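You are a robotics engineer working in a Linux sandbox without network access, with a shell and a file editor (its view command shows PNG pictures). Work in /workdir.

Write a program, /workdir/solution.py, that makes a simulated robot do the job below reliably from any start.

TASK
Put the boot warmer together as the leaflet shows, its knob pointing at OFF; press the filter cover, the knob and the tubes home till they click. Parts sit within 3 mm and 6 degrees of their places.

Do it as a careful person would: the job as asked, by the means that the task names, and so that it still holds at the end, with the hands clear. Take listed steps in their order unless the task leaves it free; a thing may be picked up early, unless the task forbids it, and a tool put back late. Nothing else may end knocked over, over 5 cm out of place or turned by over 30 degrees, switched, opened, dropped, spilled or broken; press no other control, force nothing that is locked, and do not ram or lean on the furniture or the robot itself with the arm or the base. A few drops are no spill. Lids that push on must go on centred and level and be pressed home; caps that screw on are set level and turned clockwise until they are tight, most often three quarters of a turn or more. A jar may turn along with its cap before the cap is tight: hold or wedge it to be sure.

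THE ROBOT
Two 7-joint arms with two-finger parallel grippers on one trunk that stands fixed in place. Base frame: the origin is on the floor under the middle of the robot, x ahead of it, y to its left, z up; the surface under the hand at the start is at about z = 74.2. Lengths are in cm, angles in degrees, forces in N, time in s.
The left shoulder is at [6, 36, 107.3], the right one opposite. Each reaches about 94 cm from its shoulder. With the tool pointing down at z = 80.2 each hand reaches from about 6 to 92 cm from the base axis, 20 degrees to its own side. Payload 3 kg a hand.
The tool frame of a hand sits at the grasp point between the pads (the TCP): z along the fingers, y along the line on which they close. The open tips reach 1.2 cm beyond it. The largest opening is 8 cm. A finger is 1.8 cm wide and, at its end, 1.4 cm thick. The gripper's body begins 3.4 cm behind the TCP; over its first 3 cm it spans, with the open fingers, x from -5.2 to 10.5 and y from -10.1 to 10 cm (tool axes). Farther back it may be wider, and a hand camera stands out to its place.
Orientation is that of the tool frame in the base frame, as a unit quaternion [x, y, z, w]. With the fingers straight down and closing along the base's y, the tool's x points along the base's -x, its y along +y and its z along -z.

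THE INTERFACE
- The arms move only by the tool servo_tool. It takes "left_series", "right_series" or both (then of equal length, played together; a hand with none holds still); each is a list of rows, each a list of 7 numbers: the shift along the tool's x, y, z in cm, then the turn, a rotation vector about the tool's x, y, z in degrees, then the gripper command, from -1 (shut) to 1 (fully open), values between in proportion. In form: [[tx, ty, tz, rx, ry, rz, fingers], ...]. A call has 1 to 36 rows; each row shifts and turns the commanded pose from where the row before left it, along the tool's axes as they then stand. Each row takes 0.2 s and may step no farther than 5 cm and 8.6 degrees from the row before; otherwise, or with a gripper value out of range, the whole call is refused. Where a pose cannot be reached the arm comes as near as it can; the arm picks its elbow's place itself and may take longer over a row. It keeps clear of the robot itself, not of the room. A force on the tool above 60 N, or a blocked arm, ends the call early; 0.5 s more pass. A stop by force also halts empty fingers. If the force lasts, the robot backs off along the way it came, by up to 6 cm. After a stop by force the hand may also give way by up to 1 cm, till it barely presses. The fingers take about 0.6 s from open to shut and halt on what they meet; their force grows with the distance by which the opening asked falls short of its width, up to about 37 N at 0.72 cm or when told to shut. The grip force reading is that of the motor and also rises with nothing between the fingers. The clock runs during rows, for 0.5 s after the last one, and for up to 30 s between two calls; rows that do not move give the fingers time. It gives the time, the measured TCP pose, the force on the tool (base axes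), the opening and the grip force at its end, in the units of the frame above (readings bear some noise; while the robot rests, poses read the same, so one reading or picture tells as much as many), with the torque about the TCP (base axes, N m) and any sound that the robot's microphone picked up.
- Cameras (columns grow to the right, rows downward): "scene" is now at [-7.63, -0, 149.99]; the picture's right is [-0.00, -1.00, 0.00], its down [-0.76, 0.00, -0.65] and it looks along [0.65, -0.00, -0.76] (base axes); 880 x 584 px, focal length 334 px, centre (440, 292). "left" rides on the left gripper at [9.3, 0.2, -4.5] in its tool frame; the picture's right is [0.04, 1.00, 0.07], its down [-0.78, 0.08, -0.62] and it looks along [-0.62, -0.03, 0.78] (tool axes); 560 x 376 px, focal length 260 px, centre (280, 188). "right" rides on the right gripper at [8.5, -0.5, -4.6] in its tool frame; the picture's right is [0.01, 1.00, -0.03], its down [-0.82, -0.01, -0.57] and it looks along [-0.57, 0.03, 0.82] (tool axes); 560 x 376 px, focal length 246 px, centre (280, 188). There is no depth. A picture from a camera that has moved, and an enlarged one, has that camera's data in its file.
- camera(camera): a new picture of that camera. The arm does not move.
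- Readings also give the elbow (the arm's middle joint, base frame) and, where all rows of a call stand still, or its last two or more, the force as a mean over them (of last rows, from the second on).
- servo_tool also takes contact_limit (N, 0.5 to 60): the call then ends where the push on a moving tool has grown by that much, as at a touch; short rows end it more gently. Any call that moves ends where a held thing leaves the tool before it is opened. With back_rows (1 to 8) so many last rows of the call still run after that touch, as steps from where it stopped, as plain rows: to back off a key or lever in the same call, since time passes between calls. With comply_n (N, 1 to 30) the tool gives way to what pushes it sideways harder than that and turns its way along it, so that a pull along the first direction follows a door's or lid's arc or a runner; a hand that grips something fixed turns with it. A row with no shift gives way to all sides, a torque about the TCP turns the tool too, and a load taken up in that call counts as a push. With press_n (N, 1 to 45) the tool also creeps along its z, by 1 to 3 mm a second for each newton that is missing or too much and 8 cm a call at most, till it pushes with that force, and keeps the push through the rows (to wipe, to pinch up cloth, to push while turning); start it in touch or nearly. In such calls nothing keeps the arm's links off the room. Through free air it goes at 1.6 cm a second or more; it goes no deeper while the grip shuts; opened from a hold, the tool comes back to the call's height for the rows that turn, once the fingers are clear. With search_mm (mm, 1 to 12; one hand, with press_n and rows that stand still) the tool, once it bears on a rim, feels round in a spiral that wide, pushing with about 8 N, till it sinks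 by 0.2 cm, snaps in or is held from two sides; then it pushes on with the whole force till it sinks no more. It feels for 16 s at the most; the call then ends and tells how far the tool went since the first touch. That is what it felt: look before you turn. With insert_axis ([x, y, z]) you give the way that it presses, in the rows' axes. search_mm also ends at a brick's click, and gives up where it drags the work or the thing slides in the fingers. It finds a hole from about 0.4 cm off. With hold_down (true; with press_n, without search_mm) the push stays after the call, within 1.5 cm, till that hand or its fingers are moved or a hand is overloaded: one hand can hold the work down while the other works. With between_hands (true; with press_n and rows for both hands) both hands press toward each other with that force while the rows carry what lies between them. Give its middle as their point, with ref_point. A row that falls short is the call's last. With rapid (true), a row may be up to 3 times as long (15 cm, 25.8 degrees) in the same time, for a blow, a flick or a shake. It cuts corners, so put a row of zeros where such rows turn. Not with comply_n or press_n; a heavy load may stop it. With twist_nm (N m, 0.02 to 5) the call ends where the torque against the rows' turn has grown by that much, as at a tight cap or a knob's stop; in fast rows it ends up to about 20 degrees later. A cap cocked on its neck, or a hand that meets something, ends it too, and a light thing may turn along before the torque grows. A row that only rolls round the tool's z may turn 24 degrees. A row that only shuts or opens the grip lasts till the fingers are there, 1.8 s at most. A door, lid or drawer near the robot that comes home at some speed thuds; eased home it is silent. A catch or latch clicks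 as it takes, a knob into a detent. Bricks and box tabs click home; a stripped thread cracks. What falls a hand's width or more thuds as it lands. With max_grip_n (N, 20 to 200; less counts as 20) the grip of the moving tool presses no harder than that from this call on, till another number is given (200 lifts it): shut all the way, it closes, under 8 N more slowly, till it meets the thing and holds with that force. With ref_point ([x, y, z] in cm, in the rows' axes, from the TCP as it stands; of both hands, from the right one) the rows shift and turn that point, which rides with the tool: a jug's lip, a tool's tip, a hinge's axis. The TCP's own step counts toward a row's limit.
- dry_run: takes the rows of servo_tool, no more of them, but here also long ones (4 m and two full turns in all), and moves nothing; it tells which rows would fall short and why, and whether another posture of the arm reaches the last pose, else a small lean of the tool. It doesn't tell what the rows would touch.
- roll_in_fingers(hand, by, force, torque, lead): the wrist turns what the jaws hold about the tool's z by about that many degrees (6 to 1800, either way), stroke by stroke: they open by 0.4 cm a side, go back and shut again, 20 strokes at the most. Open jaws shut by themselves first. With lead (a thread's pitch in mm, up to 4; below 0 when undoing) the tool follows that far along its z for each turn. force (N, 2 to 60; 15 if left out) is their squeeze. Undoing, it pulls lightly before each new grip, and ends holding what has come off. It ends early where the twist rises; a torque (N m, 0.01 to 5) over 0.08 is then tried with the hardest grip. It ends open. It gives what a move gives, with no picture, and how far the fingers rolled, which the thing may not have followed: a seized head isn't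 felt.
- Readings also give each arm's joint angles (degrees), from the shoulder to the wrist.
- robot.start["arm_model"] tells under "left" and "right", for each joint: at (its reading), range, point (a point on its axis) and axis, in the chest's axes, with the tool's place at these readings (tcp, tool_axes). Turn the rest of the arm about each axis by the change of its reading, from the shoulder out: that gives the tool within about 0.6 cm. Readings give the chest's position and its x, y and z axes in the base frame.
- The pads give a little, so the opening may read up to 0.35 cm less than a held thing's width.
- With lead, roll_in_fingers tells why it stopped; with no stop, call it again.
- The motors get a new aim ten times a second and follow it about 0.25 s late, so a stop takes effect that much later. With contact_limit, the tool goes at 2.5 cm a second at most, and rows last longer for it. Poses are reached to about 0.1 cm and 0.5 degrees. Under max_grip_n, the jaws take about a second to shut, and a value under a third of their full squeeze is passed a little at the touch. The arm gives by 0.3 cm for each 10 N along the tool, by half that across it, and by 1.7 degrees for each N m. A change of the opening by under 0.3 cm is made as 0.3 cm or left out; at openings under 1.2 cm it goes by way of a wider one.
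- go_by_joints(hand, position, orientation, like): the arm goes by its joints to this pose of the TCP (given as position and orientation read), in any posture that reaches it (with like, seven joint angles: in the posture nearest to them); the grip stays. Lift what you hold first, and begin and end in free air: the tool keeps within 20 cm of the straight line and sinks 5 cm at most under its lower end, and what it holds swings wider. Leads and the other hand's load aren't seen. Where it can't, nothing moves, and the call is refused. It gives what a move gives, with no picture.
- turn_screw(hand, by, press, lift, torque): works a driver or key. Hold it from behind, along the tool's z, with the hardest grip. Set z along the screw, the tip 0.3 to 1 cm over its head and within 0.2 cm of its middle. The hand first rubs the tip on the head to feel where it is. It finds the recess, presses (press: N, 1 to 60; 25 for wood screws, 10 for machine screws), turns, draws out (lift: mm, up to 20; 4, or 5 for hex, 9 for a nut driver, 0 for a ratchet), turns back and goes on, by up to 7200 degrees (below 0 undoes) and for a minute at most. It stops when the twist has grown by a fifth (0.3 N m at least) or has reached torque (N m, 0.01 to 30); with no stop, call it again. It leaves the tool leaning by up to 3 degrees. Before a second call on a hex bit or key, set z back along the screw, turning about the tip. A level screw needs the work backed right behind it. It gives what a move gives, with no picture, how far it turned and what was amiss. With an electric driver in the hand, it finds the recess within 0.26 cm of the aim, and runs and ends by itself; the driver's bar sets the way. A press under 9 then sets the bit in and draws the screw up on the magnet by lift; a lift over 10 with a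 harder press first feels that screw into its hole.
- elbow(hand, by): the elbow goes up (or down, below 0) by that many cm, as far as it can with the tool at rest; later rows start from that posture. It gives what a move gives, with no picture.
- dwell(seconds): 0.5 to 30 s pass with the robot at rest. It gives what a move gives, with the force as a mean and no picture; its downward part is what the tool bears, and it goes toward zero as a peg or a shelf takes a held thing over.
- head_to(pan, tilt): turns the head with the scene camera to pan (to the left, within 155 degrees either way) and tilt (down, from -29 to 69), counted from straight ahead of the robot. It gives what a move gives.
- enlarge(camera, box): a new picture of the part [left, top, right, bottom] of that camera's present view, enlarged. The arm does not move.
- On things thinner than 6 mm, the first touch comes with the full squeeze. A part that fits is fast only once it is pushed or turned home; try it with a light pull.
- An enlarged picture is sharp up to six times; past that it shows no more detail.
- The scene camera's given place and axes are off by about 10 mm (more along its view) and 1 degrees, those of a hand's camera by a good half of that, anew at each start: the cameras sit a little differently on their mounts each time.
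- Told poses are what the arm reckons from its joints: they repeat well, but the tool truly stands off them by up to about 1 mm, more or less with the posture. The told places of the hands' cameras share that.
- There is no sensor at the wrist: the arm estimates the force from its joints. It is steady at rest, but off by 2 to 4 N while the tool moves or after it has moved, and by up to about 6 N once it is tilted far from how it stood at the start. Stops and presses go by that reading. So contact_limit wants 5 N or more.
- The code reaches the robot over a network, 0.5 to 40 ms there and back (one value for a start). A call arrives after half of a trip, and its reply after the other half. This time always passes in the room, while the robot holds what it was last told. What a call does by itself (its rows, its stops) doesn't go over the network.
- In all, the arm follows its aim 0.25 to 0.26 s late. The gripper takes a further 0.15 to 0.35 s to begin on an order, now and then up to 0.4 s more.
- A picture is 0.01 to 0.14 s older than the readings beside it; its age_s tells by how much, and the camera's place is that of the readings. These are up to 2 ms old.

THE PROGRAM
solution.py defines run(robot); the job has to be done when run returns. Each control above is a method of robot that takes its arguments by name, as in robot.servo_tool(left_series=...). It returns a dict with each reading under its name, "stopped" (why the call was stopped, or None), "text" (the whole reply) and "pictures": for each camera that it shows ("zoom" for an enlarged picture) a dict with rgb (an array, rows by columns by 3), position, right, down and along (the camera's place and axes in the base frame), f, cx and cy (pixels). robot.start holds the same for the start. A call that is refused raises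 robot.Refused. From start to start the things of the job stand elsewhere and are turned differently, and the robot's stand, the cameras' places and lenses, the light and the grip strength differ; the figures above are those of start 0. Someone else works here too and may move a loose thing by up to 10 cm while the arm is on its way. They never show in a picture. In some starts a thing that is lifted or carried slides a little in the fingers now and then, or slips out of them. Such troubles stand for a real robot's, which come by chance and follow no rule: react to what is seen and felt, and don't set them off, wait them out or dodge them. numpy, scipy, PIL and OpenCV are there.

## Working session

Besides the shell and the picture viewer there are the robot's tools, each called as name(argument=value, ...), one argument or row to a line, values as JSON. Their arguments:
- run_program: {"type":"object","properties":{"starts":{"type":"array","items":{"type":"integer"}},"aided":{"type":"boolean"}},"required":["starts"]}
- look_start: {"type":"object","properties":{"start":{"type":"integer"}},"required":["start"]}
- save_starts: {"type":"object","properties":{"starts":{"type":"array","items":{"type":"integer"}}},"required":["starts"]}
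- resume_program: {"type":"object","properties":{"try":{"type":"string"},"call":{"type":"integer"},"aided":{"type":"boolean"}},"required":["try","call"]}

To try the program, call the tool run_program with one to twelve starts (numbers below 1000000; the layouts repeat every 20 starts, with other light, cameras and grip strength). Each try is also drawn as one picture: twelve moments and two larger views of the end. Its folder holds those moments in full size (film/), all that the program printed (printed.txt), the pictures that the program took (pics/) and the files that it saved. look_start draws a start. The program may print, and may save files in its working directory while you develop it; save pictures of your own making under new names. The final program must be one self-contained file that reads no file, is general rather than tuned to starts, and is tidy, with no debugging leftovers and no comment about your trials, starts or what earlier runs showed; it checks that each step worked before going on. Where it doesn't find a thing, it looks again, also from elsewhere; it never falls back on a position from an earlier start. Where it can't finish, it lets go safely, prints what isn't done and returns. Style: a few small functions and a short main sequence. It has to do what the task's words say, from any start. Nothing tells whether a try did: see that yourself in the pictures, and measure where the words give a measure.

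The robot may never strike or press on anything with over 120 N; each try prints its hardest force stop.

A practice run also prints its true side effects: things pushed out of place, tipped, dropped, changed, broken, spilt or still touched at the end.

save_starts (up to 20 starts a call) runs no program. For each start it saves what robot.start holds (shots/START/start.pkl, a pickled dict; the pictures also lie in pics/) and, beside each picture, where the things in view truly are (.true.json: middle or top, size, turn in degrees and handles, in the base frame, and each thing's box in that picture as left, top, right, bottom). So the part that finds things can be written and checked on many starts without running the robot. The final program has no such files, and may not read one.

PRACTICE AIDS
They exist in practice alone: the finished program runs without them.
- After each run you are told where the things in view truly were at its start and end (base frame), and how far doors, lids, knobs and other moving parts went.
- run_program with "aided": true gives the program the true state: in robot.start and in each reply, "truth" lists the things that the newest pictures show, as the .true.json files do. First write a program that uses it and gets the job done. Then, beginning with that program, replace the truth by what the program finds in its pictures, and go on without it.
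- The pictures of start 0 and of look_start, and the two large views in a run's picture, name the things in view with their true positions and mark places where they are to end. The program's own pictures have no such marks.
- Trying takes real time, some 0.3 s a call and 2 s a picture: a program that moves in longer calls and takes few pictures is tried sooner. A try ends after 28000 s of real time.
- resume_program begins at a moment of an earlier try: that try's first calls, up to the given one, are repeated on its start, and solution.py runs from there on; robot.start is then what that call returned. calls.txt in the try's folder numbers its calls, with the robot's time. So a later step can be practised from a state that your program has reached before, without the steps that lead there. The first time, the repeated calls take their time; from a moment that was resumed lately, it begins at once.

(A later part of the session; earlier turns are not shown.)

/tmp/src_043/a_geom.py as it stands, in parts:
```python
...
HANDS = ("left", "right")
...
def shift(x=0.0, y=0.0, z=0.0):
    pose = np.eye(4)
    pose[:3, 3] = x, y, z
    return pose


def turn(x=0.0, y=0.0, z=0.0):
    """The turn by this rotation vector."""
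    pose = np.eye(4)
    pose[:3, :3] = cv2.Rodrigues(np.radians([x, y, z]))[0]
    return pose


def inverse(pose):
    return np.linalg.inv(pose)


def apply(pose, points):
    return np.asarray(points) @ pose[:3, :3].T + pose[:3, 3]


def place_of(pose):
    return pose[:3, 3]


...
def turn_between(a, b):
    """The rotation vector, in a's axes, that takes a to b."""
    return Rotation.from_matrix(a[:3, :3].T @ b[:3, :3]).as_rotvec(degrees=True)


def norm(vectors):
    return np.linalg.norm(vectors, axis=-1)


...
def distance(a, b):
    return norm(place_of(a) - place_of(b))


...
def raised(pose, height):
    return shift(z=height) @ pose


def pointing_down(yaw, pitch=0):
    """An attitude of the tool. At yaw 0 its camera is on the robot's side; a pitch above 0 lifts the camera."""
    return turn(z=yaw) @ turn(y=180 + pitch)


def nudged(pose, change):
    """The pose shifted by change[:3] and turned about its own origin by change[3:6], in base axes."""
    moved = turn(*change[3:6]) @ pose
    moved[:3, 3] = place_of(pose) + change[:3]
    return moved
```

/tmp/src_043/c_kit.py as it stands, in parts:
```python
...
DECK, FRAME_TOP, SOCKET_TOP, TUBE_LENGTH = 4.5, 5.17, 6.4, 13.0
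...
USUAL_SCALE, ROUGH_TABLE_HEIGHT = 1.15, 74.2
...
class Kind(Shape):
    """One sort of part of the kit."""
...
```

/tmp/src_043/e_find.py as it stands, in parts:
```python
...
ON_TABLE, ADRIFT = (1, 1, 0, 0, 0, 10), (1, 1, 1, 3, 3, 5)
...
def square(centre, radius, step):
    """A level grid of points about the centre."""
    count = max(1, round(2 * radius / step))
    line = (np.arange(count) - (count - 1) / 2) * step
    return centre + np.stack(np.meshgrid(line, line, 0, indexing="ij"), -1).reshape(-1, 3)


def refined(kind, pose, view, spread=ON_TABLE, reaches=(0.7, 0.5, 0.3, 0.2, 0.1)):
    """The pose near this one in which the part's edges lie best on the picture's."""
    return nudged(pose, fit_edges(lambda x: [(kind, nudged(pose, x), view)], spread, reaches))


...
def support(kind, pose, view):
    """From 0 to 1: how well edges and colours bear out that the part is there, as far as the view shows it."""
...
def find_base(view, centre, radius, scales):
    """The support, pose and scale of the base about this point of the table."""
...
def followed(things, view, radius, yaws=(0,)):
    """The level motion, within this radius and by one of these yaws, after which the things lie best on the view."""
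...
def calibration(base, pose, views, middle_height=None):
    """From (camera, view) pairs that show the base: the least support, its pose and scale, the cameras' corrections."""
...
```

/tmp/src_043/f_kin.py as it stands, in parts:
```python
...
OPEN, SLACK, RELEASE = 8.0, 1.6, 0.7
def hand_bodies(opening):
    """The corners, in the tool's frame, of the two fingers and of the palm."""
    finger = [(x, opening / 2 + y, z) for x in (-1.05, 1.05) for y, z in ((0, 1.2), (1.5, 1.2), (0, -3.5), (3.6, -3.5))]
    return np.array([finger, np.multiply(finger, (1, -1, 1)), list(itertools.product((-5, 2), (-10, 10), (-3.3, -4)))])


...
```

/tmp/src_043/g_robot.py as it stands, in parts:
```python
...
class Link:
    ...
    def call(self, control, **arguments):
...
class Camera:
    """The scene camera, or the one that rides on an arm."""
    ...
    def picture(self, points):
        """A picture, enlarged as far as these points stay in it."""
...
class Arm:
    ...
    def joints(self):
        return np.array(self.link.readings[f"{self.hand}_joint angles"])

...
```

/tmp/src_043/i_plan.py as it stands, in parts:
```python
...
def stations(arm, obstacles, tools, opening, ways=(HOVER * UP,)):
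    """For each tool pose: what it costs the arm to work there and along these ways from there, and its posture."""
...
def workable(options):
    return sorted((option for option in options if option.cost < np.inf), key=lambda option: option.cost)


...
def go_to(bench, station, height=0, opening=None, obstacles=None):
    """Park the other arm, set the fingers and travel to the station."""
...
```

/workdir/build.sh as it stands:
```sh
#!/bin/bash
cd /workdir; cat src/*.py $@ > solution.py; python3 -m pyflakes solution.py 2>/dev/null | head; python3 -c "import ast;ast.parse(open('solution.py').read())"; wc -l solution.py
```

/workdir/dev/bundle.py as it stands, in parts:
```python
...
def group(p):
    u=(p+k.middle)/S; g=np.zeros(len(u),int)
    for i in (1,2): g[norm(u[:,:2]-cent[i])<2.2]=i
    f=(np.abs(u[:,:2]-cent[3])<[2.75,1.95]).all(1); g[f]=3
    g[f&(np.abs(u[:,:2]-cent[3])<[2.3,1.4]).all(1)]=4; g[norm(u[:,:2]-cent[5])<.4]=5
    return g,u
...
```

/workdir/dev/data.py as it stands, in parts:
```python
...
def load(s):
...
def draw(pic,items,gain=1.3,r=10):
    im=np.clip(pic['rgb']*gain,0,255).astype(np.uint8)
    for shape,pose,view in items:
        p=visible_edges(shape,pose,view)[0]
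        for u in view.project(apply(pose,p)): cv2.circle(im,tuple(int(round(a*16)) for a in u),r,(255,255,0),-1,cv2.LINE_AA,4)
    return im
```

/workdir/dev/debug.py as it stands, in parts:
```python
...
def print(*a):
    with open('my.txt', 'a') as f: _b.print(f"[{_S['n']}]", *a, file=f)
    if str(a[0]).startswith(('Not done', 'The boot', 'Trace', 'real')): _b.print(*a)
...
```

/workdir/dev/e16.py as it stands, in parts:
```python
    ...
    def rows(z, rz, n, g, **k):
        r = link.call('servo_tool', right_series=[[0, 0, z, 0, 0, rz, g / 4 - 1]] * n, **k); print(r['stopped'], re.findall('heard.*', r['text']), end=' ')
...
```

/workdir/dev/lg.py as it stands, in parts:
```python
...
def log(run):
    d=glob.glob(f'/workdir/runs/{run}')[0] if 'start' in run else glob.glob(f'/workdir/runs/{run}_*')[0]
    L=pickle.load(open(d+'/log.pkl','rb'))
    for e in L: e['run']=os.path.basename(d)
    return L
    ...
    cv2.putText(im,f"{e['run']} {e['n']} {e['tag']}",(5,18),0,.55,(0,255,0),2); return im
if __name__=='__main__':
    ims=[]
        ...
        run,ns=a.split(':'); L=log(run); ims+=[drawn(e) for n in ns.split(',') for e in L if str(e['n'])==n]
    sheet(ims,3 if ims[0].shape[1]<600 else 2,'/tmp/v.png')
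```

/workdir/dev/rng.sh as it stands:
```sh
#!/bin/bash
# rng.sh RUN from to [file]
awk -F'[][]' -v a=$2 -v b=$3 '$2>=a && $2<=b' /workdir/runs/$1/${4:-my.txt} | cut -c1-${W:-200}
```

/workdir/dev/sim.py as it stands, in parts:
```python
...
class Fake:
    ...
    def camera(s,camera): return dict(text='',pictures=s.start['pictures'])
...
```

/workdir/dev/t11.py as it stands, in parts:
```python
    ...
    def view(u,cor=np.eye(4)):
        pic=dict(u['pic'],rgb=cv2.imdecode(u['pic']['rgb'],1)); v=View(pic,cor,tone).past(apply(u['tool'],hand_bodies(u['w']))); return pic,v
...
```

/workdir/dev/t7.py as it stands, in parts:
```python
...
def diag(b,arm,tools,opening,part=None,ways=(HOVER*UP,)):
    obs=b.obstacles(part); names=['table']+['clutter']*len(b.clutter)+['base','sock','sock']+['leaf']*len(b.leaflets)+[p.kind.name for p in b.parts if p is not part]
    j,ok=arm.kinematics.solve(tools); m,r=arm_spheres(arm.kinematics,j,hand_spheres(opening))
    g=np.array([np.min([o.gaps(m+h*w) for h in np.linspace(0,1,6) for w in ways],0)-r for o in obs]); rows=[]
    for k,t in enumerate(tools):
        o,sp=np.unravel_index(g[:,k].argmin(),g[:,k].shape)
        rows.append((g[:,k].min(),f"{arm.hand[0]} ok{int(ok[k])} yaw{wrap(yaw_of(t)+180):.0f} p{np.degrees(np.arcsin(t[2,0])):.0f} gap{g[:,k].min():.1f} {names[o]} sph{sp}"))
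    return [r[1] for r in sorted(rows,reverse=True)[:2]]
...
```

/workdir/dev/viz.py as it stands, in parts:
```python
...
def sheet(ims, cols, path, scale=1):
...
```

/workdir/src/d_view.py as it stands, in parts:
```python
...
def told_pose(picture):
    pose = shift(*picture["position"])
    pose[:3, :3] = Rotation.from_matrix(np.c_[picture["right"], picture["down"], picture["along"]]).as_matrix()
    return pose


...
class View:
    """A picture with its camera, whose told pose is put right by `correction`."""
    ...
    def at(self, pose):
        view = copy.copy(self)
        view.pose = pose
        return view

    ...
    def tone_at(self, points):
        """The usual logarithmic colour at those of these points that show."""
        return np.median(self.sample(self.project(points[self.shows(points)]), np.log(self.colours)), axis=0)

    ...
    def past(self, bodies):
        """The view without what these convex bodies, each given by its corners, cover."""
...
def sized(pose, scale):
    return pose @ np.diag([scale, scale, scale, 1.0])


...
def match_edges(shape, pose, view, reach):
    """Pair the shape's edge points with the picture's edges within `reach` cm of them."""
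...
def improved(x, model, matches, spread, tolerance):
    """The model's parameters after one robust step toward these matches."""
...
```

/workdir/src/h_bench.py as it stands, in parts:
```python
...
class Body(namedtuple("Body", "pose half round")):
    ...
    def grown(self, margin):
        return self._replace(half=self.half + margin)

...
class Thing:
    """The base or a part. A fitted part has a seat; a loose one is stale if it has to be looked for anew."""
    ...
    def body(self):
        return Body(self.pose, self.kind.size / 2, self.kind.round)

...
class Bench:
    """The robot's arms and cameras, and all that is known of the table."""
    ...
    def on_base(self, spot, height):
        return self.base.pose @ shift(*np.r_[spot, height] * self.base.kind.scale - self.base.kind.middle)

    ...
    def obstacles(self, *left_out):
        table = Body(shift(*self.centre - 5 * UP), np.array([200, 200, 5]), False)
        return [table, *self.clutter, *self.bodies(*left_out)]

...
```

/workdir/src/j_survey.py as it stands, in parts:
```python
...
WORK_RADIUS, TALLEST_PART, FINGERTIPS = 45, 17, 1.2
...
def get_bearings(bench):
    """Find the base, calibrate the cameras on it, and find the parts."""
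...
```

```bash
cd /workdir && ./build.sh && cd dev && cat > cal.py <<'EOF'
from lg import *
import json
from PIL import Image
def pics(run):
    d=f'/workdir/runs/{run}'
    names=[l.split()[-1] for l in open(d+'/mycalls.txt') if ' enlarge ' in l]
    out=[]
    for n,f in zip(names,sorted(glob.glob(d+'/pics/*_zoom.json'))):
        p=json.load(open(f)); p['rgb']=np.array(Image.open(f[:-4]+'png').convert('RGB')); out.append((n,p))
        if n=='scene' and len(out)>1: break
    return out
def setup(run):
    P=pics(run); centre=np.array([60,0,ROUGH_TABLE_HEIGHT])
    tone={'scene':View(P[0][1]).tone_at(square(centre+[5,15,0],20,1))}
    f=f'/tmp/fb_{run}.pkl'
    if not os.path.exists(f): pickle.dump(find_base(View(P[0][1],table_tone=tone['scene']),centre,WORK_RADIUS,USUAL_SCALE*np.array([.93,1,1.07])),open(f,'wb'))
    score,pose,scale=pickle.load(open(f,'rb'))
    base=Thing(Kind('base',scale),pose); outline=base.body.grown([3,3,0]).corners
    for h in HANDS: tone[h]=np.median([View(p).past([outline]).tone_at(square(base.foot,20,1)) for n,p in P if n==h],axis=0)
    return base,[(n,View(p,table_tone=tone[n])) for n,p in P[1:]],[p for n,p in P[1:]]
def report(base,views,res,P=None):
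    score,pose,scale,cor=res; k=Kind('base',scale); ims=[]; rows=[]
    for i,(n,v) in enumerate(views):
        v=v.at(v.pose@cor[n]); q=refined(k,pose,v,ADRIFT)
        rows.append((n,support(k,pose,v),support(k,q,v),place_of(q)-place_of(pose)))
        if P: ims.append(cv2.resize(draw(P[i],[(k,pose,v)],r=7),(448,300),interpolation=cv2.INTER_AREA))
    if P: sheet(ims,4,'/tmp/v.png')
    return rows
if __name__=='__main__':
    base,views,P=setup(sys.argv[1]); res=calibration(base.kind,base.pose,views)
    print(res[0],place_of(res[1]),res[2]); [print(n,place_of(c),turn_between(np.eye(4),c)) for n,c in res[3].items()]
    for r in report(base,views,res,P): print(r[0],f'{r[1]:.2f} {r[2]:.2f}',r[3])
EOF
python3 cal.py 044_start166; python3 - <<'EOF'
from lg import *
L=log('044_start166')
for c in ('left','right','scene'):
    e=[e for e in L if e['cam']==c][-1]; print(c,place_of(e['cor']),turn_between(np.eye(4),e['cor']))
EOF
```

```text
1994 solution.py
0.6363942142896613 [ 65.75 -13.86  76.64] 1.1309844194925234
left [0.24 0.72 0.03] [-0.09 -0.   -0.49]
right [-0.02 -1.15  0.86] [-0.61 -0.44  0.01]
scene [ 0.25 -0.41  1.39] [ 1.44 -0.67 -0.42]
left 0.81 0.82 [-0.08 -0.11 -0.18]
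left 0.84 0.86 [-0.01  0.07 -0.04]
left 0.82 0.82 [-0.    0.   -0.01]
left 0.81 0.82 [ 0.09 -0.16 -0.23]
left 0.64 0.74 [-0.18  0.16  0.08]
right 0.78 0.79 [-0.02 -0.07  0.02]
right 0.79 0.84 [-0.03 -0.34 -0.36]
right 0.80 0.84 [0.01 0.04 0.27]
right 0.68 0.80 [ 0.18  0.08 -0.38]
right 0.79 0.83 [-0.03  0.07  0.25]
scene 0.74 0.76 [ 0.15 -0.03 -0.14]
left [ 0.21  0.87 -0.11] [ 0.02  0.01 -0.45]
right [-0.01 -1.22  0.71] [-0.82 -0.47 -0.01]
scene [ 0.23 -0.49  1.3 ] [ 1.45 -0.66 -0.41]
```

View /tmp/v.png

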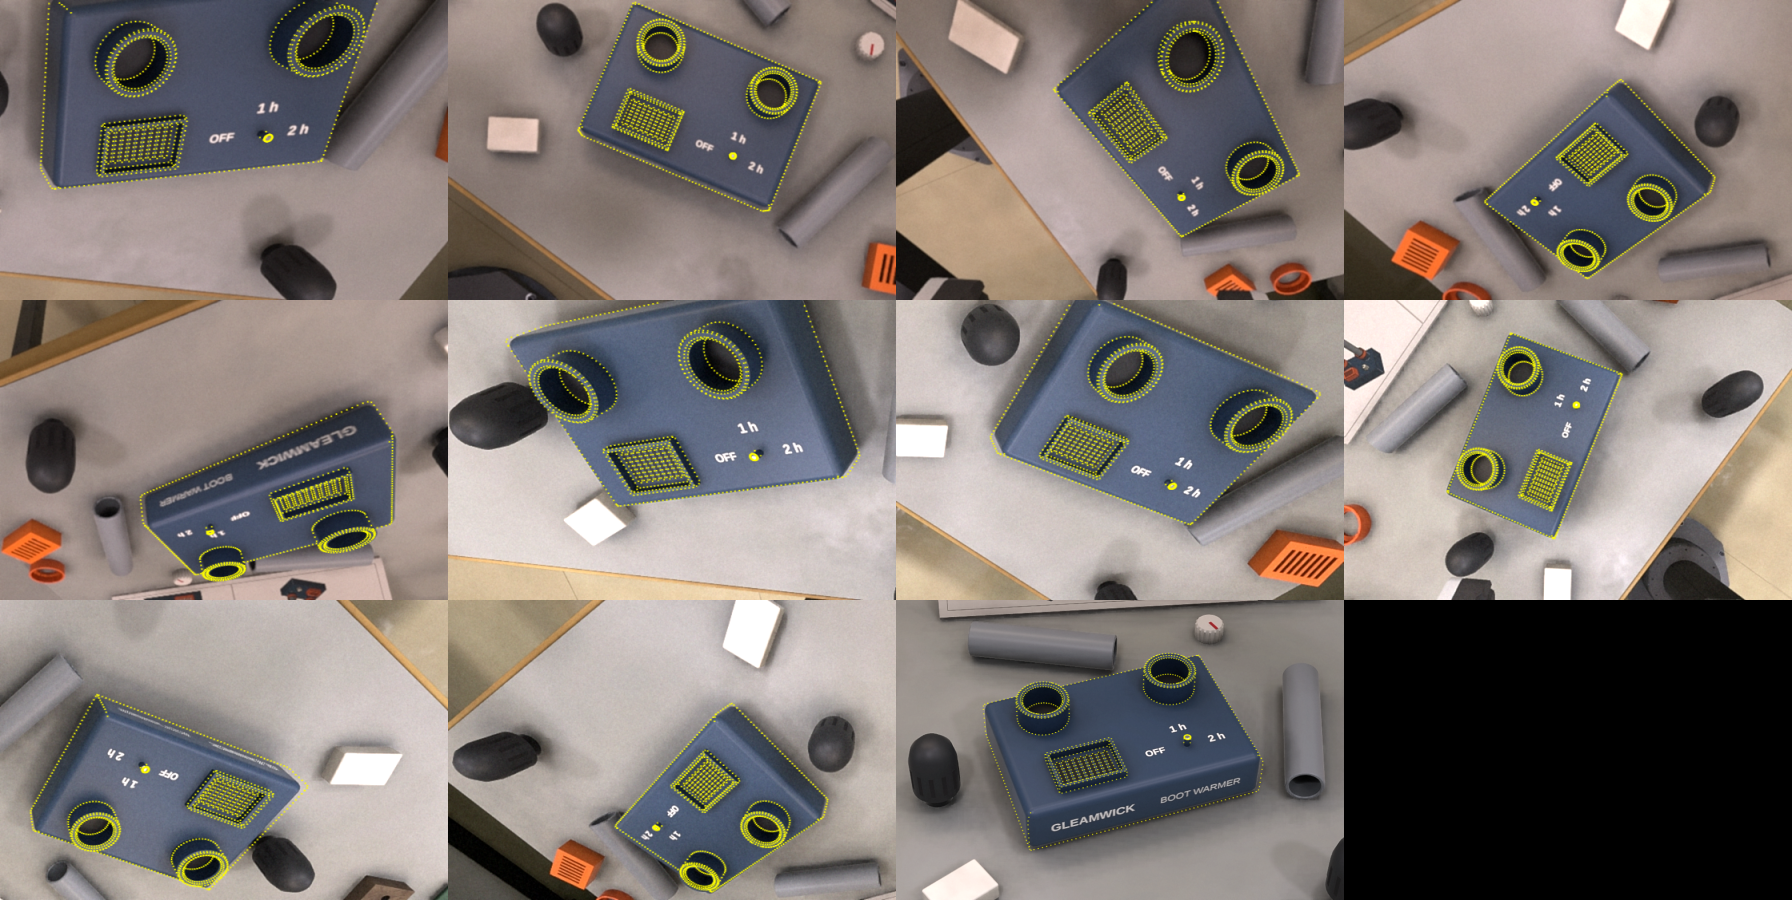

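```bash
cd /workdir/dev && cat > cal2.py <<'EOF'
from cal import *
def calib(base,pose,views,prior=.5,radii=(6,2,.5),extra=0,tols=(1,.3,.1)):
    cameras = sorted({camera for camera, _ in views})
    def corrections(x): return {camera: shift(*c[:3]) @ turn(*c[3:]) for camera, c in zip(cameras, x[7:].reshape(-1, 6))}
    def model(x): return [(base, sized(nudged(pose, x), 1 + x[6]), view.at(view.pose @ corrections(x)[camera])) for camera, view in views]
    spread = np.r_[2, 2, 1, 0, 0, 3, 0.03, np.repeat([2*prior if camera == "scene" else prior for camera in cameras], 6)]
    x = np.zeros(len(spread))
    for radius in radii:
        roughly = [(followed([Thing(base, there)], view, radius) @ there, view) for _, there, view in model(x)]
        matches = [match_edges(base, refined(base, there, view, ADRIFT), view, 0.1) for there, view in roughly]
        for tolerance in tols: x = improved(x, model, matches, spread, tolerance)
    return min(support(*triple) for triple in model(x)), nudged(pose, x), base.scale * (1 + x[6]), corrections(x)
EOF
python3 - <<'EOF'
from cal2 import *
base,views,P=setup('044_start166')
for kw in (dict(),dict(prior=3),dict(tols=(1,.3,.1,.03,.03)),dict(prior=3,tols=(1,.3,.1,.03,.03))):
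    res=calib(base.kind,base.pose,views,**kw)
    print(kw,res[0],place_of(res[1]),res[2]); [print('  ',n,place_of(c),turn_between(np.eye(4),c)) for n,c in res[3].items()]
    print('  ',np.array([norm(r[3]) for r in report(base,views,res)]),np.array([r[1] for r in report(base,views,res)]))
EOF
cd /workdir; for r in runs/04[234]_*; do python3 - $r <<'EOF'
import re,sys,numpy as np
hand=None; out={'left':[],'right':[]}
for l in open(sys.argv[1]+'/my.txt'):
    if 'PICK' in l: name,hand=l.split()[2:4]
    m=re.search(r'hold s(\S+) .*slid \[(.*?)\]',l)
    if m and name!='felt': out[hand].append(float(m.group(2).split()[1]))
print(sys.argv[1][5:],{h[0]:round(float(np.median(v)),2) for h,v in out.items() if v},end=' | ')
EOF
done
```

```text
{} 0.6363942142896613 [ 65.75 -13.86  76.64] 1.1309844194925234
   left [0.24 0.72 0.03] [-0.09 -0.   -0.49]
   right [-0.02 -1.15  0.86] [-0.61 -0.44  0.01]
   scene [ 0.25 -0.41  1.39] [ 1.44 -0.67 -0.42]
   [0.22 0.08 0.01 0.29 0.25 0.07 0.5  0.28 0.43 0.26 0.2 ] [0.81 0.84 0.82 0.81 0.64 0.78 0.79 0.8  0.68 0.79 0.74]
{'prior': 3} 0.6358811544003732 [ 65.76 -13.86  76.65] 1.1309844058243883
   left [0.24 0.72 0.02] [-0.09 -0.   -0.49]
   right [-0.02 -1.16  0.86] [-0.62 -0.44  0.01]
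   scene [ 0.31 -0.31  1.43] [ 1.5  -0.71 -0.42]
   [0.22 0.08 0.01 0.29 0.25 0.07 0.5  0.28 0.43 0.27 0.23] [0.81 0.84 0.82 0.81 0.64 0.78 0.79 0.8  0.68 0.79 0.74]
{'tols': (1, 0.3, 0.1, 0.03, 0.03)} 0.6174472675665937 [ 65.74 -13.83  76.66] 1.1294222234898452
   left [0.2  0.69 0.03] [-0.12  0.02 -0.46]
   right [-0.02 -1.07  0.9 ] [-0.5  -0.49  0.  ]
   scene [ 0.23 -0.31  1.57] [ 1.5  -0.67 -0.4 ]
   [0.17 0.04 0.   0.27 0.26 0.11 0.48 0.27 0.29 0.27 0.25] [0.81 0.85 0.82 0.81 0.65 0.79 0.8  0.79 0.62 0.79 0.74]
{'prior': 3, 'tols': (1, 0.3, 0.1, 0.03, 0.03)} 0.6160421721405163 [ 65.74 -13.83  76.66] 1.129318110501652
   left [0.2  0.69 0.03] [-0.12  0.02 -0.46]
   right [-0.02 -1.08  0.9 ] [-0.51 -0.49  0.  ]
   scene [ 0.23 -0.29  1.59] [ 1.51 -0.68 -0.4 ]
   [0.17 0.04 0.   0.27 0.27 0.11 0.47 0.27 0.3  0.27 0.27] [0.81 0.85 0.82 0.81 0.65 0.78 0.8  0.79 0.62 0.79 0.74]
042_start102 {'l': 0.01, 'r': 0.01} | 042_start103 {'l': 0.01, 'r': -0.01} | 042_start106 {'l': -0.04, 'r': 0.04} | 042_start108 {'l': 0.01, 'r': -0.01} | 042_start109 {'l': 0.01, 'r': -0.02} | 042_start110 {'l': 0.03, 'r': 0.06} | 042_start111 {'l': -0.1, 'r': 0.06} | 042_start112 {'l': 0.05, 'r': 0.0} | 042_start114 {'l': -0.03, 'r': 0.02} | 042_start117 {'l': -0.04, 'r': 0.02} | 042_start118 {'l': 0.03, 'r': 0.12} | 042_start135 {'l': 0.0, 'r': -0.02} | 043_start140 {'l': -0.01, 'r': 0.05} | 043_start141 {'l': 0.02, 'r': 0.07} | 043_start142 {'l': 0.04, 'r': -0.01} | 043_start143 {'l': -0.02, 'r': -0.04} | 043_start144 {'l': 0.0, 'r': 0.06} | 043_start145 {'l': -0.01, 'r': 0.01} | 043_start146 {'l': -0.03, 'r': -0.1} | 043_start147 {'l': -0.12, 'r': -0.02} | 043_start153 {'l': -0.13, 'r': -0.01} | 043_start155 {'l': 0.01, 'r': -0.04} | 043_start156 {'l': 0.06, 'r': 0.16} | 043_start159 {'l': 0.04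, 'r': 0.07} | 044_start161 {'l': 0.0, 'r': 0.01} | 044_start162 {'l': -0.02, 'r': -0.01} | 044_start164 {'l': -0.06, 'r': 0.01} | 044_start166 {'l': 0.07, 'r': 0.24} | 044_start168 {'l': 0.04, 'r': 0.12} | 044_start169 {'l': -0.01, 'r': -0.03} | 044_start170 {'l': -0.01, 'r': -0.03} | 044_start171 {'l': -0.04, 'r': -0.01} | 044_start172 {'l': -0.03, 'r': -0.02} | 044_start176 {'l': -0.03, 'r': 0.0} | 044_start177 {'l': -0.03, 'r': 0.08} | 044_start178 {'l': -0.01, 'r': -0.04} | 
```

```bash
cd /workdir && cat > dev/e50.py <<'EOF'


import pickle
np.set_printoptions(precision=2, suppress=True, linewidth=200)
_shots = []
_pic = Camera.picture
def _twice(self, points):
    p = _pic(self, points)
    if self.arm:
        self.link.call('dwell', seconds=2)
        q = _pic(self, points)
        _shots.append((self.name, p, q, self.arm.pose, self.arm.width, self.arm.joints))
        print(self.name, 'age', p.get('age_s'), 'moved', np.subtract(q['position'], p['position']), turn_between(told_pose(p), told_pose(q)))
    return p
Camera.picture = _twice
def run(robot):
    bench = Bench(robot)
    get_bearings(bench)
    spot = bench.on_base((0, 1), DECK)
    for arm in bench.arms:
        tools = [raised(spot, 7) @ pointing_down(yaw) for yaw in range(0, 360, 60)]
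        for station in sorted(workable(stations(arm, bench.obstacles(), tools, OPEN)), key=lambda s: s.joints[6]):
            go_to(bench, station, 0, OPEN)
            arm.camera.picture(bench.base.corners)
    pickle.dump((_shots, bench.base.pose, bench.base.kind.scale, {a.hand: (a.camera.correction, a.camera.table_tone, a.camera.mount) for a in bench.arms}), open('shots.pkl', 'wb'))
EOF
./build.sh dev/e50.py; W=170 dev/rng.sh 044_start166 531 556 | cut -c1-200; python3 - <<'EOF'
import re,glob,collections,numpy as np
D=collections.defaultdict(list)
for f in sorted(glob.glob('/workdir/runs/04[1234]_*/my.txt')):
    for l in open(f):
        if 'PICK' in l: name=l.split()[2]
        m=re.search(r'lowered \[(.*?)\]',l)
        if m: D[name].append(float(m.group(1).split()[2]))
for k,v in D.items(): v=np.sort(v); print(k,len(v),np.percentile(v,[0,10,50,90]).round(2),v[-8:])
EOF
```

```text
2019 solution.py
[531] above ['tube']
[531] Setback: no tube is to be seen.
[534]  sighted tube scene s0.12 shown 0.68 off [0.   0.21 2.38] [ 0.9 -1.3  0.1] err [ 1.05 -6.89  7.1 ] tilt 1.6/101
[534] look_round missing ['tube'] bad [] clutter 17
[536] above []
[536] above []
[536] above []
[536] PICK tube right cost 16.0 lean 17 [ 69.69 -11.78  80.04] to seat
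[540] above ['tube']
[540] above []
[540] above []
[540]  close s0.00 moved [0. 0. 0.] err [-0.31 -2.18  0.14] tilt 90.0/90
[540] Setback: the tube does not lie as it was seen.
[543] look_round missing [] bad ['tube err [ 0.15 -0.16  2.18] tilt 0.0/180'] clutter 16
[543] PICK tube right cost 0.6 lean 0 [65.55 -5.56 87.78] to seat
[546]  close s0.41 moved [-0.21 -0.07 -0.3 ] err [-0.05 -0.23  1.87] tilt 2.0/180
[552]  hold s0.49 w 3.37 slid [-1.26  0.24 -0.07] [  0.86 -20.37   0.16] err [-0.53 -0.66  1.68] tilt 20.2/161
[552]  seat s0.15 False
[553]  seat s0.08 False
[556] look_round missing [] bad ['felt err [ 17.91  36.8  -21.94] tilt 0.0/19 yaw -39.1', 'cover err [ 17.91  36.7  -22.01] tilt 0.0/19 yaw -39.1', 'knob err [ 28.98  23.
[556] Setback: the base is not to be seen.
felt 41 [-0.22 -0.16 -0.1  -0.05] [-0.07 -0.06 -0.05 -0.05 -0.04 -0.03 -0.02  0.  ]
cover 42 [-0.07 -0.04  0.02  0.12] [0.1  0.1  0.11 0.12 0.13 0.16 0.16 0.82]
knob 41 [-0.01  0.11  0.2   0.26] [0.24 0.25 0.25 0.26 0.27 0.3  0.38 0.43]
tube 77 [-0.41 -0.15  0.09  0.19] [0.2  0.21 0.24 0.24 0.26 0.3  0.43 1.79]
cup 71 [-0.73 -0.26 -0.06  0.  ] [-0.    0.01  0.02  0.02  0.02  0.03  0.04  0.27]
nozzle 70 [-0.06 -0.02  0.06  0.14] [0.14 0.14 0.15 0.16 0.19 0.21 0.36 0.45]
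```

run_program(
  starts=[166,156],
  aided=true,
)

```text
start 166: the program ran to its end; ended at 276 s after 113 calls; force stops 0; side effects: none; picture: runs/045_start166/film.png
truly, at the start (base frame, cm): boot warmer base middle [65.6, -13.8, 76.7], turned -79.0 degrees; felt filter middle [52.4, 1.4, 74.0], turned -59.0 degrees; drip cup middle [82.3, 11.1, 74.0], turned -63.0 degrees; nozzle middle [64.2, 2.9, 76.7], turned -158.0 degrees; drip cup middle [72.1, -44.9, 74.0], turned -111.0 degrees; nozzle middle [48.1, -30.5, 76.7], turned -119.0 degrees; filter cover middle [63.1, -42.2, 74.3], turned 111.0 degrees; timer knob middle [82.8, -25.9, 74.0], turned 25.0 degrees; air tube middle [81.6, -8.5, 74.9], turned -17.0 degrees; air tube middle [66.4, -31.3, 74.9], turned -104.0 degrees; worn sole brush middle [70.9, 22.1, 75.2], turned -70.0 degrees; thumb nut middle [55.6, 34.5, 76.5], turned -68.0 degrees; boot scraper middle [64.5, 38.0, 77.8], turned -68.0 degrees; new sole brush middle [64.5, 38.0, 76.0], turned -68.0 degrees; leaflet middle [97.4, -19.5, 86.2], turned -93.0 degrees; thumb nut middle [73.5, 41.6, 76.5], turned -68.0 degrees
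truly, at the end (base frame, cm): boot warmer base middle [65.6, -13.8, 76.7], turned -79.0 degrees; felt filter middle [52.4, 1.4, 74.0], turned -59.0 degrees; drip cup middle [82.3, 11.1, 74.0], turned -63.0 degrees; nozzle middle [64.2, 2.9, 76.7], turned -158.0 degrees; drip cup middle [72.1, -44.9, 74.0], turned -111.0 degrees; nozzle middle [48.1, -30.5, 76.7], turned -119.0 degrees; filter cover middle [63.1, -42.2, 74.3], turned 111.0 degrees; timer knob middle [82.8, -25.9, 74.0], turned 25.0 degrees; air tube middle [81.6, -8.5, 74.9], turned -17.0 degrees; air tube middle [66.4, -31.3, 74.9], turned -104.0 degrees; leaflet middle [97.4, -19.5, 86.2], turned -93.0 degrees; worn sole brush middle [70.9, 22.1, 75.2], turned -70.0 degrees
left age 0.04 moved [0.   0.04 0.01] [ 0.01  0.04 -0.06]
left age 0.032 moved [ 0.03  0.01 -0.01] [-0.03 -0.04  0.01]
left age 0.028 moved [-0.02 -0.01  0.01] [ 0.05 -0.03  0.04]
left age 0.023 moved [ 0.   -0.01 -0.01] [ 0.03 -0.03  0.05]
left age 0.042 moved [0.04 0.04 0.01] [ 0.03 -0.    0.01]
right age 0.041 moved [-0.08 -0.08 -0.06] [ 0.02 -0.06  0.06]
right age 0.029 moved [ 0.02 -0.02  0.  ] [-0.   -0.03 -0.  ]
right age 0.031 moved [0.04 0.02 0.01] [-0.01  0.01 -0.05]
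right age 0.047 moved [ 0.    0.01 -0.02] [ 0.04  0.   -0.04]
right age 0.017 moved [ 0.01 -0.04  0.03] [-0.    0.06 -0.03]
left age 0.048 moved [-0.01  0.02 -0.05] [-0.04  0.01  0.  ]
left age 0.041 moved [-0.01  0.   -0.03] [-0.01 -0.04  0.01]
left age 0.025 moved [0.02 0.   0.01] [-0.01 -0.04  0.07]
left age 0.019 moved [ 0.01  0.02 -0.01] [ 0.02 -0.03  0.06]
left age 0.046 moved [0.   0.01 0.  ] [-0.   -0.04  0.05]
right age 0.045 moved [-0.01 -0.03  0.02] [ 0.01 -0.06  0.03]
right age 0.042 moved [0.01 0.   0.  ] [ 0.01  0.04 -0.07]
right age 0.016 moved [ 0.01 -0.01  0.01] [-0.    0.05 -0.06]
right age 0.023 moved [0.01 0.   0.  ] [-0.02  0.05 -0.06]
right age 0.019 moved [-0.01  0.    0.  ] [-0.01  0.03 -0.03]

start 156: the program ran to its end; ended at 271 s after 111 calls; force stops 0; side effects: none; picture: runs/045_start156/film.png
truly, at the start (base frame, cm): boot warmer base middle [60.6, -19.8, 77.0], turned -95.0 degrees; felt filter middle [43.3, 21.8, 74.4], turned -154.0 degrees; drip cup middle [38.9, -14.8, 74.3], turned 150.0 degrees; nozzle middle [64.0, 12.1, 76.9], turned 156.0 degrees; drip cup middle [45.2, -20.7, 74.3], turned -19.0 degrees; nozzle middle [45.4, -13.3, 76.9], turned 133.0 degrees; filter cover middle [47.3, -31.2, 74.6], turned 97.0 degrees; timer knob middle [43.6, 9.0, 74.4], turned -99.0 degrees; air tube middle [53.3, -1.7, 75.2], turned 84.0 degrees; air tube middle [65.4, -40.0, 75.2], turned 35.0 degrees; leaflet middle [86.5, -4.2, 86.6], turned -91.0 degrees; worn sole brush middle [55.6, 30.0, 75.6], turned -96.0 degrees
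truly, at the end (base frame, cm): boot warmer base middle [60.6, -19.8, 77.0], turned -95.0 degrees; felt filter middle [43.3, 21.8, 74.4], turned -154.0 degrees; drip cup middle [38.9, -14.8, 74.3], turned 150.0 degrees; nozzle middle [64.0, 12.1, 76.9], turned 156.0 degrees; drip cup middle [45.2, -20.7, 74.3], turned -19.0 degrees; nozzle middle [45.4, -13.3, 76.9], turned 133.0 degrees; filter cover middle [47.3, -31.2, 74.6], turned 97.0 degrees; timer knob middle [43.6, 9.0, 74.4], turned -99.0 degrees; air tube middle [53.3, -1.7, 75.2], turned 84.0 degrees; air tube middle [65.4, -40.0, 75.2], turned 35.0 degrees; leaflet middle [86.5, -4.2, 86.6], turned -91.0 degrees; thumb nut middle [52.0, 48.5, 76.9], turned -101.0 degrees; boot scraper middle [61.6, 46.6, 78.3], turned -101.0 degrees
left age 0.081 moved [ 0.01 -0.04  0.  ] [-0.    0.05 -0.03]
left age 0.084 moved [ 0.02 -0.04 -0.04] [-0.04  0.01 -0.05]
left age 0.081 moved [-0.04 -0.01  0.08] [0.02 0.   0.03]
left age 0.069 moved [ 0.01 -0.01 -0.03] [ 0.04 -0.03  0.01]
left age 0.067 moved [ 0.01  0.01 -0.01] [ 0.01 -0.02  0.05]
right age 0.075 moved [0. 0. 0.] [ 0.01 -0.03  0.04]
right age 0.097 moved [0.01 0.   0.  ] [-0.03 -0.05  0.  ]
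right age 0.075 moved [ 0.02  0.01 -0.01] [ 0.03  0.04 -0.06]
right age 0.096 moved [0.   0.   0.01] [-0.03  0.02 -0.05]
right age 0.071 moved [ 0.01 -0.03 -0.05] [-0.01 -0.08 -0.01]
left age 0.084 moved [ 0.01  0.03 -0.01] [-0.02  0.05 -0.03]
left age 0.083 moved [-0.04  0.   -0.05] [-0.03 -0.08  0.  ]
left age 0.072 moved [ 0.    0.03 -0.04] [ 0.05 -0.05  0.04]
left age 0.072 moved [ 0.01  0.01 -0.01] [ 0.01 -0.04  0.06]
left age 0.082 moved [ 0.    0.01 -0.01] [-0.   -0.03  0.05]
right age 0.099 moved [-0.01 -0.01  0.  ] [ 0.01 -0.04  0.05]
right age 0.079 moved [0.01 0.01 0.  ] [ 0.    0.04 -0.06]
right age 0.092 moved [ 0.01 -0.02  0.  ] [ 0.01  0.04 -0.06]
right age 0.094 moved [ 0.02 -0.02  0.02] [-0.02  0.02 -0.05]
right age 0.083 moved [ 0.   -0.01  0.  ] [ 0.    0.01 -0.04]
```

```bash
cd /workdir && ./build.sh && cd dev && cat > cal3.py <<'EOF'
from cal import *
from scipy.optimize import least_squares
def load45(s):
    shots,pose,scale,cams=pickle.load(open(f'/workdir/runs/045_start{s}/shots.pkl','rb')); k=Kind('base',scale); M=[]
    for n,p,q,tool,w,j in shots:
        v0=View(p,table_tone=cams[n][1]).past(apply(tool,hand_bodies(w))); v=v0.at(v0.pose@cams[n][0])
        there=refined(k,followed([Thing(k,pose)],v,2)@pose,v,ADRIFT); there=refined(k,there,v,ADRIFT,(.3,.2,.1,.1))
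        M.append(dict(n=n,v=v0,m=match_edges(k,there,v,.1),s=support(k,there,v),d=place_of(there)-place_of(pose),r=distance(v.pose,pose),tool=tool,j=j,t=turn_between(pose,there)))
    return M,pose,scale,cams
def solve(M,pose,lens=False,use=None,pv=0):
    M=[m for i,m in enumerate(M) if use is None or use(i,m)]
    def parts(x):
        for i,m in enumerate(M):
            c=x[5:15] if m['n']=='left' else x[15:25]
            P=sized(nudged(pose,np.r_[x[:3],0,0,x[3]]),1+x[4]); cp=m['v'].pose@shift(*c[:3])@turn(*c[3:6])
            if pv: e=x[25+6*i:31+6*i]; cp=nudged(m['tool'],e)@inverse(m['tool'])@cp
            pts,found,nor,tr=m['m']; l=apply(inverse(cp)@P,pts); u=l[:,:2]/l[:,2:]
            u=u*(1+c[6]+c[7]*(u**2).sum(1,keepdims=True))+c[8:10]
            yield np.sum((m['v'].centre+m['v'].focal*u-found)*nor,1),tr
    sp=np.r_[2,2,.1,3,.03,np.tile(np.r_[[.7]*6,np.array([.02,.03,1e-6,1e-6]) if lens else [1e-6]*4],2),np.tile([.06]*3+[pv]*3,len(M)*bool(pv))]
    x=np.zeros(len(sp))
    for it in range(6):
        r,tr=map(np.concatenate,zip(*parts(x))); J=np.stack([(np.concatenate([a for a,_ in parts(x+1e-3*d)])-r)/1e-3 for d in np.diag(sp)],1) if it<2 else J
        w=tr/(.1**2+r**2); x=x-sp*np.linalg.solve(J.T*w@J+np.eye(len(x)),J.T@(w*r)+x/sp)
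    return x,np.array([np.average(np.minimum(abs(a),.5),weights=t) for a,t in parts(x)])
def at_tcp(c,mount): return apply(mount@shift(*c[:3])@turn(*c[3:6])@inverse(mount),[0,0,1.])-[0,0,1]
if __name__=='__main__':
  for s in (166,156):
    M,pose,scale,cams=load45(s)
    for m in M: print(m['n'][0],f"r{m['r']:.0f} s{m['s']:.2f}",'base axes',m['d'],'tool axes',m['d']@m['tool'][:3,:3],'turn',m['t'],m['j'].round())
    for name,kw in dict(far=dict(use=lambda i,m:i<10),far_lens=dict(use=lambda i,m:i<10,lens=True),far_pv=dict(use=lambda i,m:i<10,pv=.15),all={},all_lens=dict(lens=True),all_pv=dict(pv=.15),near=dict(use=lambda i,m:i>=10)).items():
        x,res=solve(M,pose,**kw); print(name,'base',x[:5],'tcp L',at_tcp(x[5:],cams['left'][2]),'R',at_tcp(x[15:],cams['right'][2]),'lens%',x[11:13]*100,x[21:23]*100,'\n    res',(res*100).round().astype(int))
EOF
python3 cal3.py
```

```text
1994 solution.py
l r51 s0.82 base axes [-0.05 -0.09 -0.13] tool axes [-0.05  0.09  0.13] turn [ 0.16 -0.13  0.14] [  28.   24.  -11.   76.    5.   81. -163.]
l r54 s0.85 base axes [-0.03  0.05 -0.03] tool axes [-0.02 -0.06  0.02] turn [0.23 0.24 0.14] [ 69.  23. -10.  73. -31.  85. -88.]
l r28 s0.82 base axes [ 0.   -0.01 -0.  ] tool axes [-0.01  0.01  0.  ] turn [ 0.07 -0.03  0.08] [ 46.  35.  -8.  82.   5.  63. -82.]
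l r54 s0.82 base axes [ 0.07 -0.15 -0.23] tool axes [-0.14 -0.09  0.23] turn [ 0.08 -0.38  0.09] [ 45.   6. -22. 101.   2.  74.  -8.]
l r43 s0.72 base axes [-0.13  0.17  0.08] tool axes [ 0.14  0.09 -0.15] turn [-0.03 -0.02  0.1 ] [ 75.  20. -12. 113. -20.  29.  51.]
r r50 s0.79 base axes [-0.   -0.09  0.02] tool axes [-0.    0.09 -0.02] turn [-0.69  0.53 -0.13] [   6.   23.  -14.   81.    5.   76. -188.]
r r52 s0.85 base axes [-0.03 -0.38 -0.42] tool axes [-0.22  0.31  0.42] turn [-0.89 -0.54 -0.19] [  40.   35.    2.   56.   -1.   89. -169.]
r r28 s0.84 base axes [-0.04 -0.    0.24] tool axes [ 0.13  0.03 -0.21] turn [0.56 1.1  0.61] [ 59.  15. -21. 120. -35.  58. -60.]
r r53 s0.80 base axes [ 0.23  0.08 -0.38] tool axes [-0.24 -0.04  0.38] turn [ 1.6  -0.43 -0.02] [ 34.  -5. -36. 110.  -3.  74. -31.]
r r39 s0.83 base axes [-0.01  0.1   0.32] tool axes [ 0.06  0.08 -0.32] turn [ 0.75 -1.93 -0.12] [ 55.  39. -27.  73.  18.  72.  58.]
l r16 s0.76 base axes [-0.12 -0.09  0.11] tool axes [-0.08  0.13 -0.11] turn [0.34 0.08 0.11] [  26.   64.   25.   54.  -24.   66. -151.]
l r16 s0.74 base axes [-0.04 -0.08  0.14] tool axes [-0.08  0.04 -0.13] turn [0.17 0.22 0.05] [ 30.  62.  17.  55. -16.  65. -94.]
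l r16 s0.79 base axes [0.02 0.05 0.08] tool axes [ 0.04  0.03 -0.08] turn [-0.1   0.05  0.04] [ 35.  61.   8.  55.  -8.  64. -37.]
l r15 s0.82 base axes [-0.02  0.14  0.15] tool axes [ 0.07  0.13 -0.15] turn [-0.16 -0.09  0.07] [40. 61. -1. 55.  1. 64. 20.]
l r15 s0.81 base axes [-0.18  0.12  0.13] tool axes [ 0.06  0.21 -0.13] turn [ 0.06 -0.1   0.07] [ 45.  61. -10.  56.  10.  64.  76.]
r r15 s0.78 base axes [ 0.19 -0.36 -0.13] tool axes [0.3  0.28 0.13] turn [-0.26  0.7   0.15] [  10.   34.   12.  105.   -9.   42. -135.]
r r15 s0.83 base axes [-0.36 -0.35 -0.14] tool axes [0.28 0.42 0.14] turn [1.06 0.72 0.11] [ 19.  34.   1. 105.  -1.  42. -80.]
r r14 s0.86 base axes [-0.67  0.13 -0.13] tool axes [0.42 0.54 0.13] turn [ 1.55 -0.43  0.12] [ 30.  34. -10. 105.   9.  42. -26.]
r r14 s0.85 base axes [-0.33  0.66 -0.1 ] tool axes [0.53 0.51 0.1 ] turn [ 0.89 -1.39  0.16] [ 39.  36. -21. 104.  17.  43.  29.]
r r15 s0.82 base axes [ 0.2   0.62 -0.05] tool axes [0.57 0.31 0.05] turn [-0.44 -1.39  0.1 ] [ 49.  39. -32. 104.  28.  46.  83.]
far base [ 0.02 -0.01 -0.11  0.08  0.  ] tcp L [-0.63  0.3  -0.46] R [ 0.49 -0.2   1.23] lens% [-0. -0.] [-0. -0.] 
    res [ 4  6  3  5 13  5  7  7 15 11]
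far_lens base [ 0.03  0.02 -0.16  0.07 -0.  ] tcp L [-0.65  0.31 -0.26] R [-0.14 -0.42  2.16] lens% [-0.23  0.01] [-2.75 -0.11] 
    res [ 4  5  4  5 11  6  9  6 10 11]
far_pv base [-0.08  0.1  -0.1  -0.01 -0.  ] tcp L [-0.65  0.25 -0.4 ] R [-0.02 -0.55  1.15] lens% [0. 0.] [-0.  0.] 
    res [3 4 3 5 6 3 4 4 4 5]
all base [-0.05  0.07 -0.1   0.09 -0.  ] tcp L [-0.64  0.14 -0.32] R [ 0.07 -0.51  1.21] lens% [-0. -0.] [-0. -0.] 
    res [ 3  5  4  5  7  9  5 18 29 18  4  5  3  2  5  5  5  5  8  6]
all_lens base [-0.04  0.06 -0.1   0.12 -0.  ] tcp L [-0.67  0.14 -0.28] R [-0.04 -0.54  1.39] lens% [-0.24  0.2 ] [-1.19 -0.14] 
    res [ 3  5  4  5  7  6 20 18 10 19  4  5  3  2  4  6  6  6  7  6]
all_pv base [-0.09  0.1  -0.07  0.06 -0.  ] tcp L [-0.66  0.15 -0.35] R [ 0.03 -0.57  1.19] lens% [-0.  0.] [-0.  0.] 
    res [3 4 3 5 6 3 4 4 4 5 2 2 2 2 2 3 3 2 2 2]
near base [-0.11  0.07 -0.04 -0.03  0.02] tcp L [-0.42  0.15 -0.74] R [ 0.27 -0.62  0.86] lens% [0. 0.] [-0. -0.] 
    res [4 4 3 3 4 5 5 3 5 5]
l r52 s0.76 base axes [-0.04 -0.21 -0.13] tool axes [-0.13  0.08  0.2 ] turn [ 0.34 -0.31 -0.04] [  30.    8.  -17.  119.   29.   65. -122.]
l r39 s0.86 base axes [ 0.   -0.02  0.03] tool axes [ 0.02  0.02 -0.02] turn [ 0.33 -0.52 -0.06] [  54.   12.  -17.  119.  -42.   27. -108.]
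l r29 s0.79 base axes [-0.01 -0.02  0.01] tool axes [-0.02  0.   -0.01] turn [ 0.04 -0.1  -0.06] [ 42.  61.  -4.  39.   3.  80. -80.]
l r52 s0.83 base axes [ 0.07 -0.09 -0.13] tool axes [-0.11  0.01  0.13] turn [ 0.57 -0.26 -0.  ] [ 52.  12. -14.  90.   3.  79. -23.]
l r37 s0.76 base axes [-0.05 -0.01  0.03] tool axes [ 0.05  0.02 -0.03] turn [-0.16 -0.11 -0.02] [ 67.  14. -19. 110.   5.  57.  75.]
r r53 s0.74 base axes [ 0.06 -0.02  0.04] tool axes [ 0.06  0.02 -0.04] turn [ 0.31  0.25 -0.01] [   1.   30.  -10.   67.    5.   84. -188.]
r r37 s0.83 base axes [-0.   -0.03 -0.05] tool axes [-0.02  0.02  0.05] turn [ 0.2  -0.05  0.03] [  28.   12.    7.  110.   -2.   59. -175.]
r r51 s0.71 base axes [ 0.07 -0.07 -0.33] tool axes [ 0.03 -0.1   0.33] turn [0.19 3.76 0.84] [ 12.  -6.  -9. 106.  -1.  79. -57.]
r r52 s0.81 base axes [ 0.02  0.12 -0.14] tool axes [-0.04  0.11  0.14] turn [0.11 0.33 0.11] [ -2.  36. -27.  62.  18. 121.   6.]
r r38 s0.81 base axes [ 0.02 -0.    0.03] tool axes [-0.01  0.01 -0.03] turn [-0.42 -0.35 -0.09] [ 40.  40. -26.  69.  17.  74.  76.]
l r17 s0.73 base axes [-0.04  0.06  0.04] tool axes [-0.07 -0.02 -0.04] turn [ 0.19 -0.41  0.09] [  32.   66.   27.   51.  -26.   68. -161.]
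l r17 s0.73 base axes [-0.07 -0.01  0.1 ] tool axes [-0.06 -0.02 -0.1 ] turn [ 0.31 -0.28  0.  ] [  35.   64.   19.   53.  -19.   66. -103.]
l r17 s0.80 base axes [-0.06 -0.07 -0.02] tool axes [-0.07 -0.05  0.02] turn [ 0.05 -0.12 -0.07] [ 40.  63.  10.  52. -10.  66. -46.]
l r16 s0.81 base axes [-0.03 -0.06 -0.01] tool axes [-0.01 -0.06  0.01] turn [-0.06  0.01 -0.06] [44. 62.  2. 53. -2. 65. 11.]
l r16 s0.82 base axes [ 0.02 -0.04  0.02] tool axes [-0.   -0.05 -0.02] turn [-0.2   0.02  0.08] [48. 63. -6. 51.  7. 66. 68.]
r r15 s0.74 base axes [-0.02 -0.07  0.04] tool axes [-0.04  0.05 -0.04] turn [ 0.17  0.16 -0.05] [  10.   24.    6.  121.   -4.   35. -186.]
r r15 s0.80 base axes [-0.1  -0.02  0.04] tool axes [-0.07  0.07 -0.04] turn [ 0.28 -0.11  0.1 ] [  22.   24.   -5.  121.    4.   36. -131.]
r r15 s0.79 base axes [-0.08  0.13  0.01] tool axes [-0.12  0.09 -0.01] turn [ 0.28 -0.14  0.06] [ 32.  25. -16. 121.  12.  36. -77.]
r r14 s0.84 base axes [-0.    0.14  0.06] tool axes [-0.06  0.12 -0.06] turn [-0.08 -0.12  0.16] [ 42.  27. -26. 120.  18.  37. -21.]
r r14 s0.86 base axes [0.08 0.09 0.07] tool axes [-0.02  0.12 -0.07] turn [-0.18 -0.09  0.08] [ 52.  30. -37. 120.  28.  39.  32.]
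far base [ 0.   -0.01 -0.03 -0.    0.  ] tcp L [ 0.67  0.02 -0.79] R [-0.97 -0.53  0.71] lens% [-0.  0.] [0. 0.] 
    res [ 5  4  4  4  4  3  4 14  5  5]
far_lens base [ 0.   -0.03 -0.05  0.    0.  ] tcp L [ 0.58  0.05 -0.65] R [-0.87 -0.54  0.49] lens% [-0.71  0.42] [0.56 0.31] 
    res [ 5  3  4  5  4  3  4 13  5  5]
far_pv base [-0.02 -0.01 -0.04 -0.03  0.  ] tcp L [ 0.67  0.08 -0.86] R [-1.02 -0.57  0.57] lens% [-0.  0.] [0. 0.] 
    res [ 4  3  4  4  4  3  4 11  4  4]
all base [-0.01  0.   -0.01  0.01  0.  ] tcp L [ 0.72  0.05 -0.78] R [-0.92 -0.61  0.71] lens% [-0.  0.] [-0. -0.] 
    res [ 6  4  4  5  5  3  5 15  5  5  4  5  2  3  2  3  3  3  3  3]
all_lens base [-0.01  0.01 -0.    0.02 -0.  ] tcp L [ 0.72  0.05 -0.78] R [-0.94 -0.61  0.74] lens% [-0.15  0.57] [-0.17  0.14] 
    res [ 6  4  4  5  5  3  5 15  5  5  4  5  2  3  2  3  3  3  3  3]
all_pv base [-0.02  0.02 -0.02 -0.02  0.  ] tcp L [ 0.71  0.07 -0.78] R [-0.95 -0.61  0.7 ] lens% [-0.  0.] [0. 0.] 
    res [ 4  3  4  4  4  3  4 11  4  4  3  2  2  1  2  2  2  2  2  2]
near base [-0.03  0.02  0.01  0.06  0.01] tcp L [ 0.85  0.05 -0.99] R [-0.83 -0.61  0.54] lens% [0. 0.] [0. 0.] 
    res [3 4 2 2 3 3 3 3 2 3]
```

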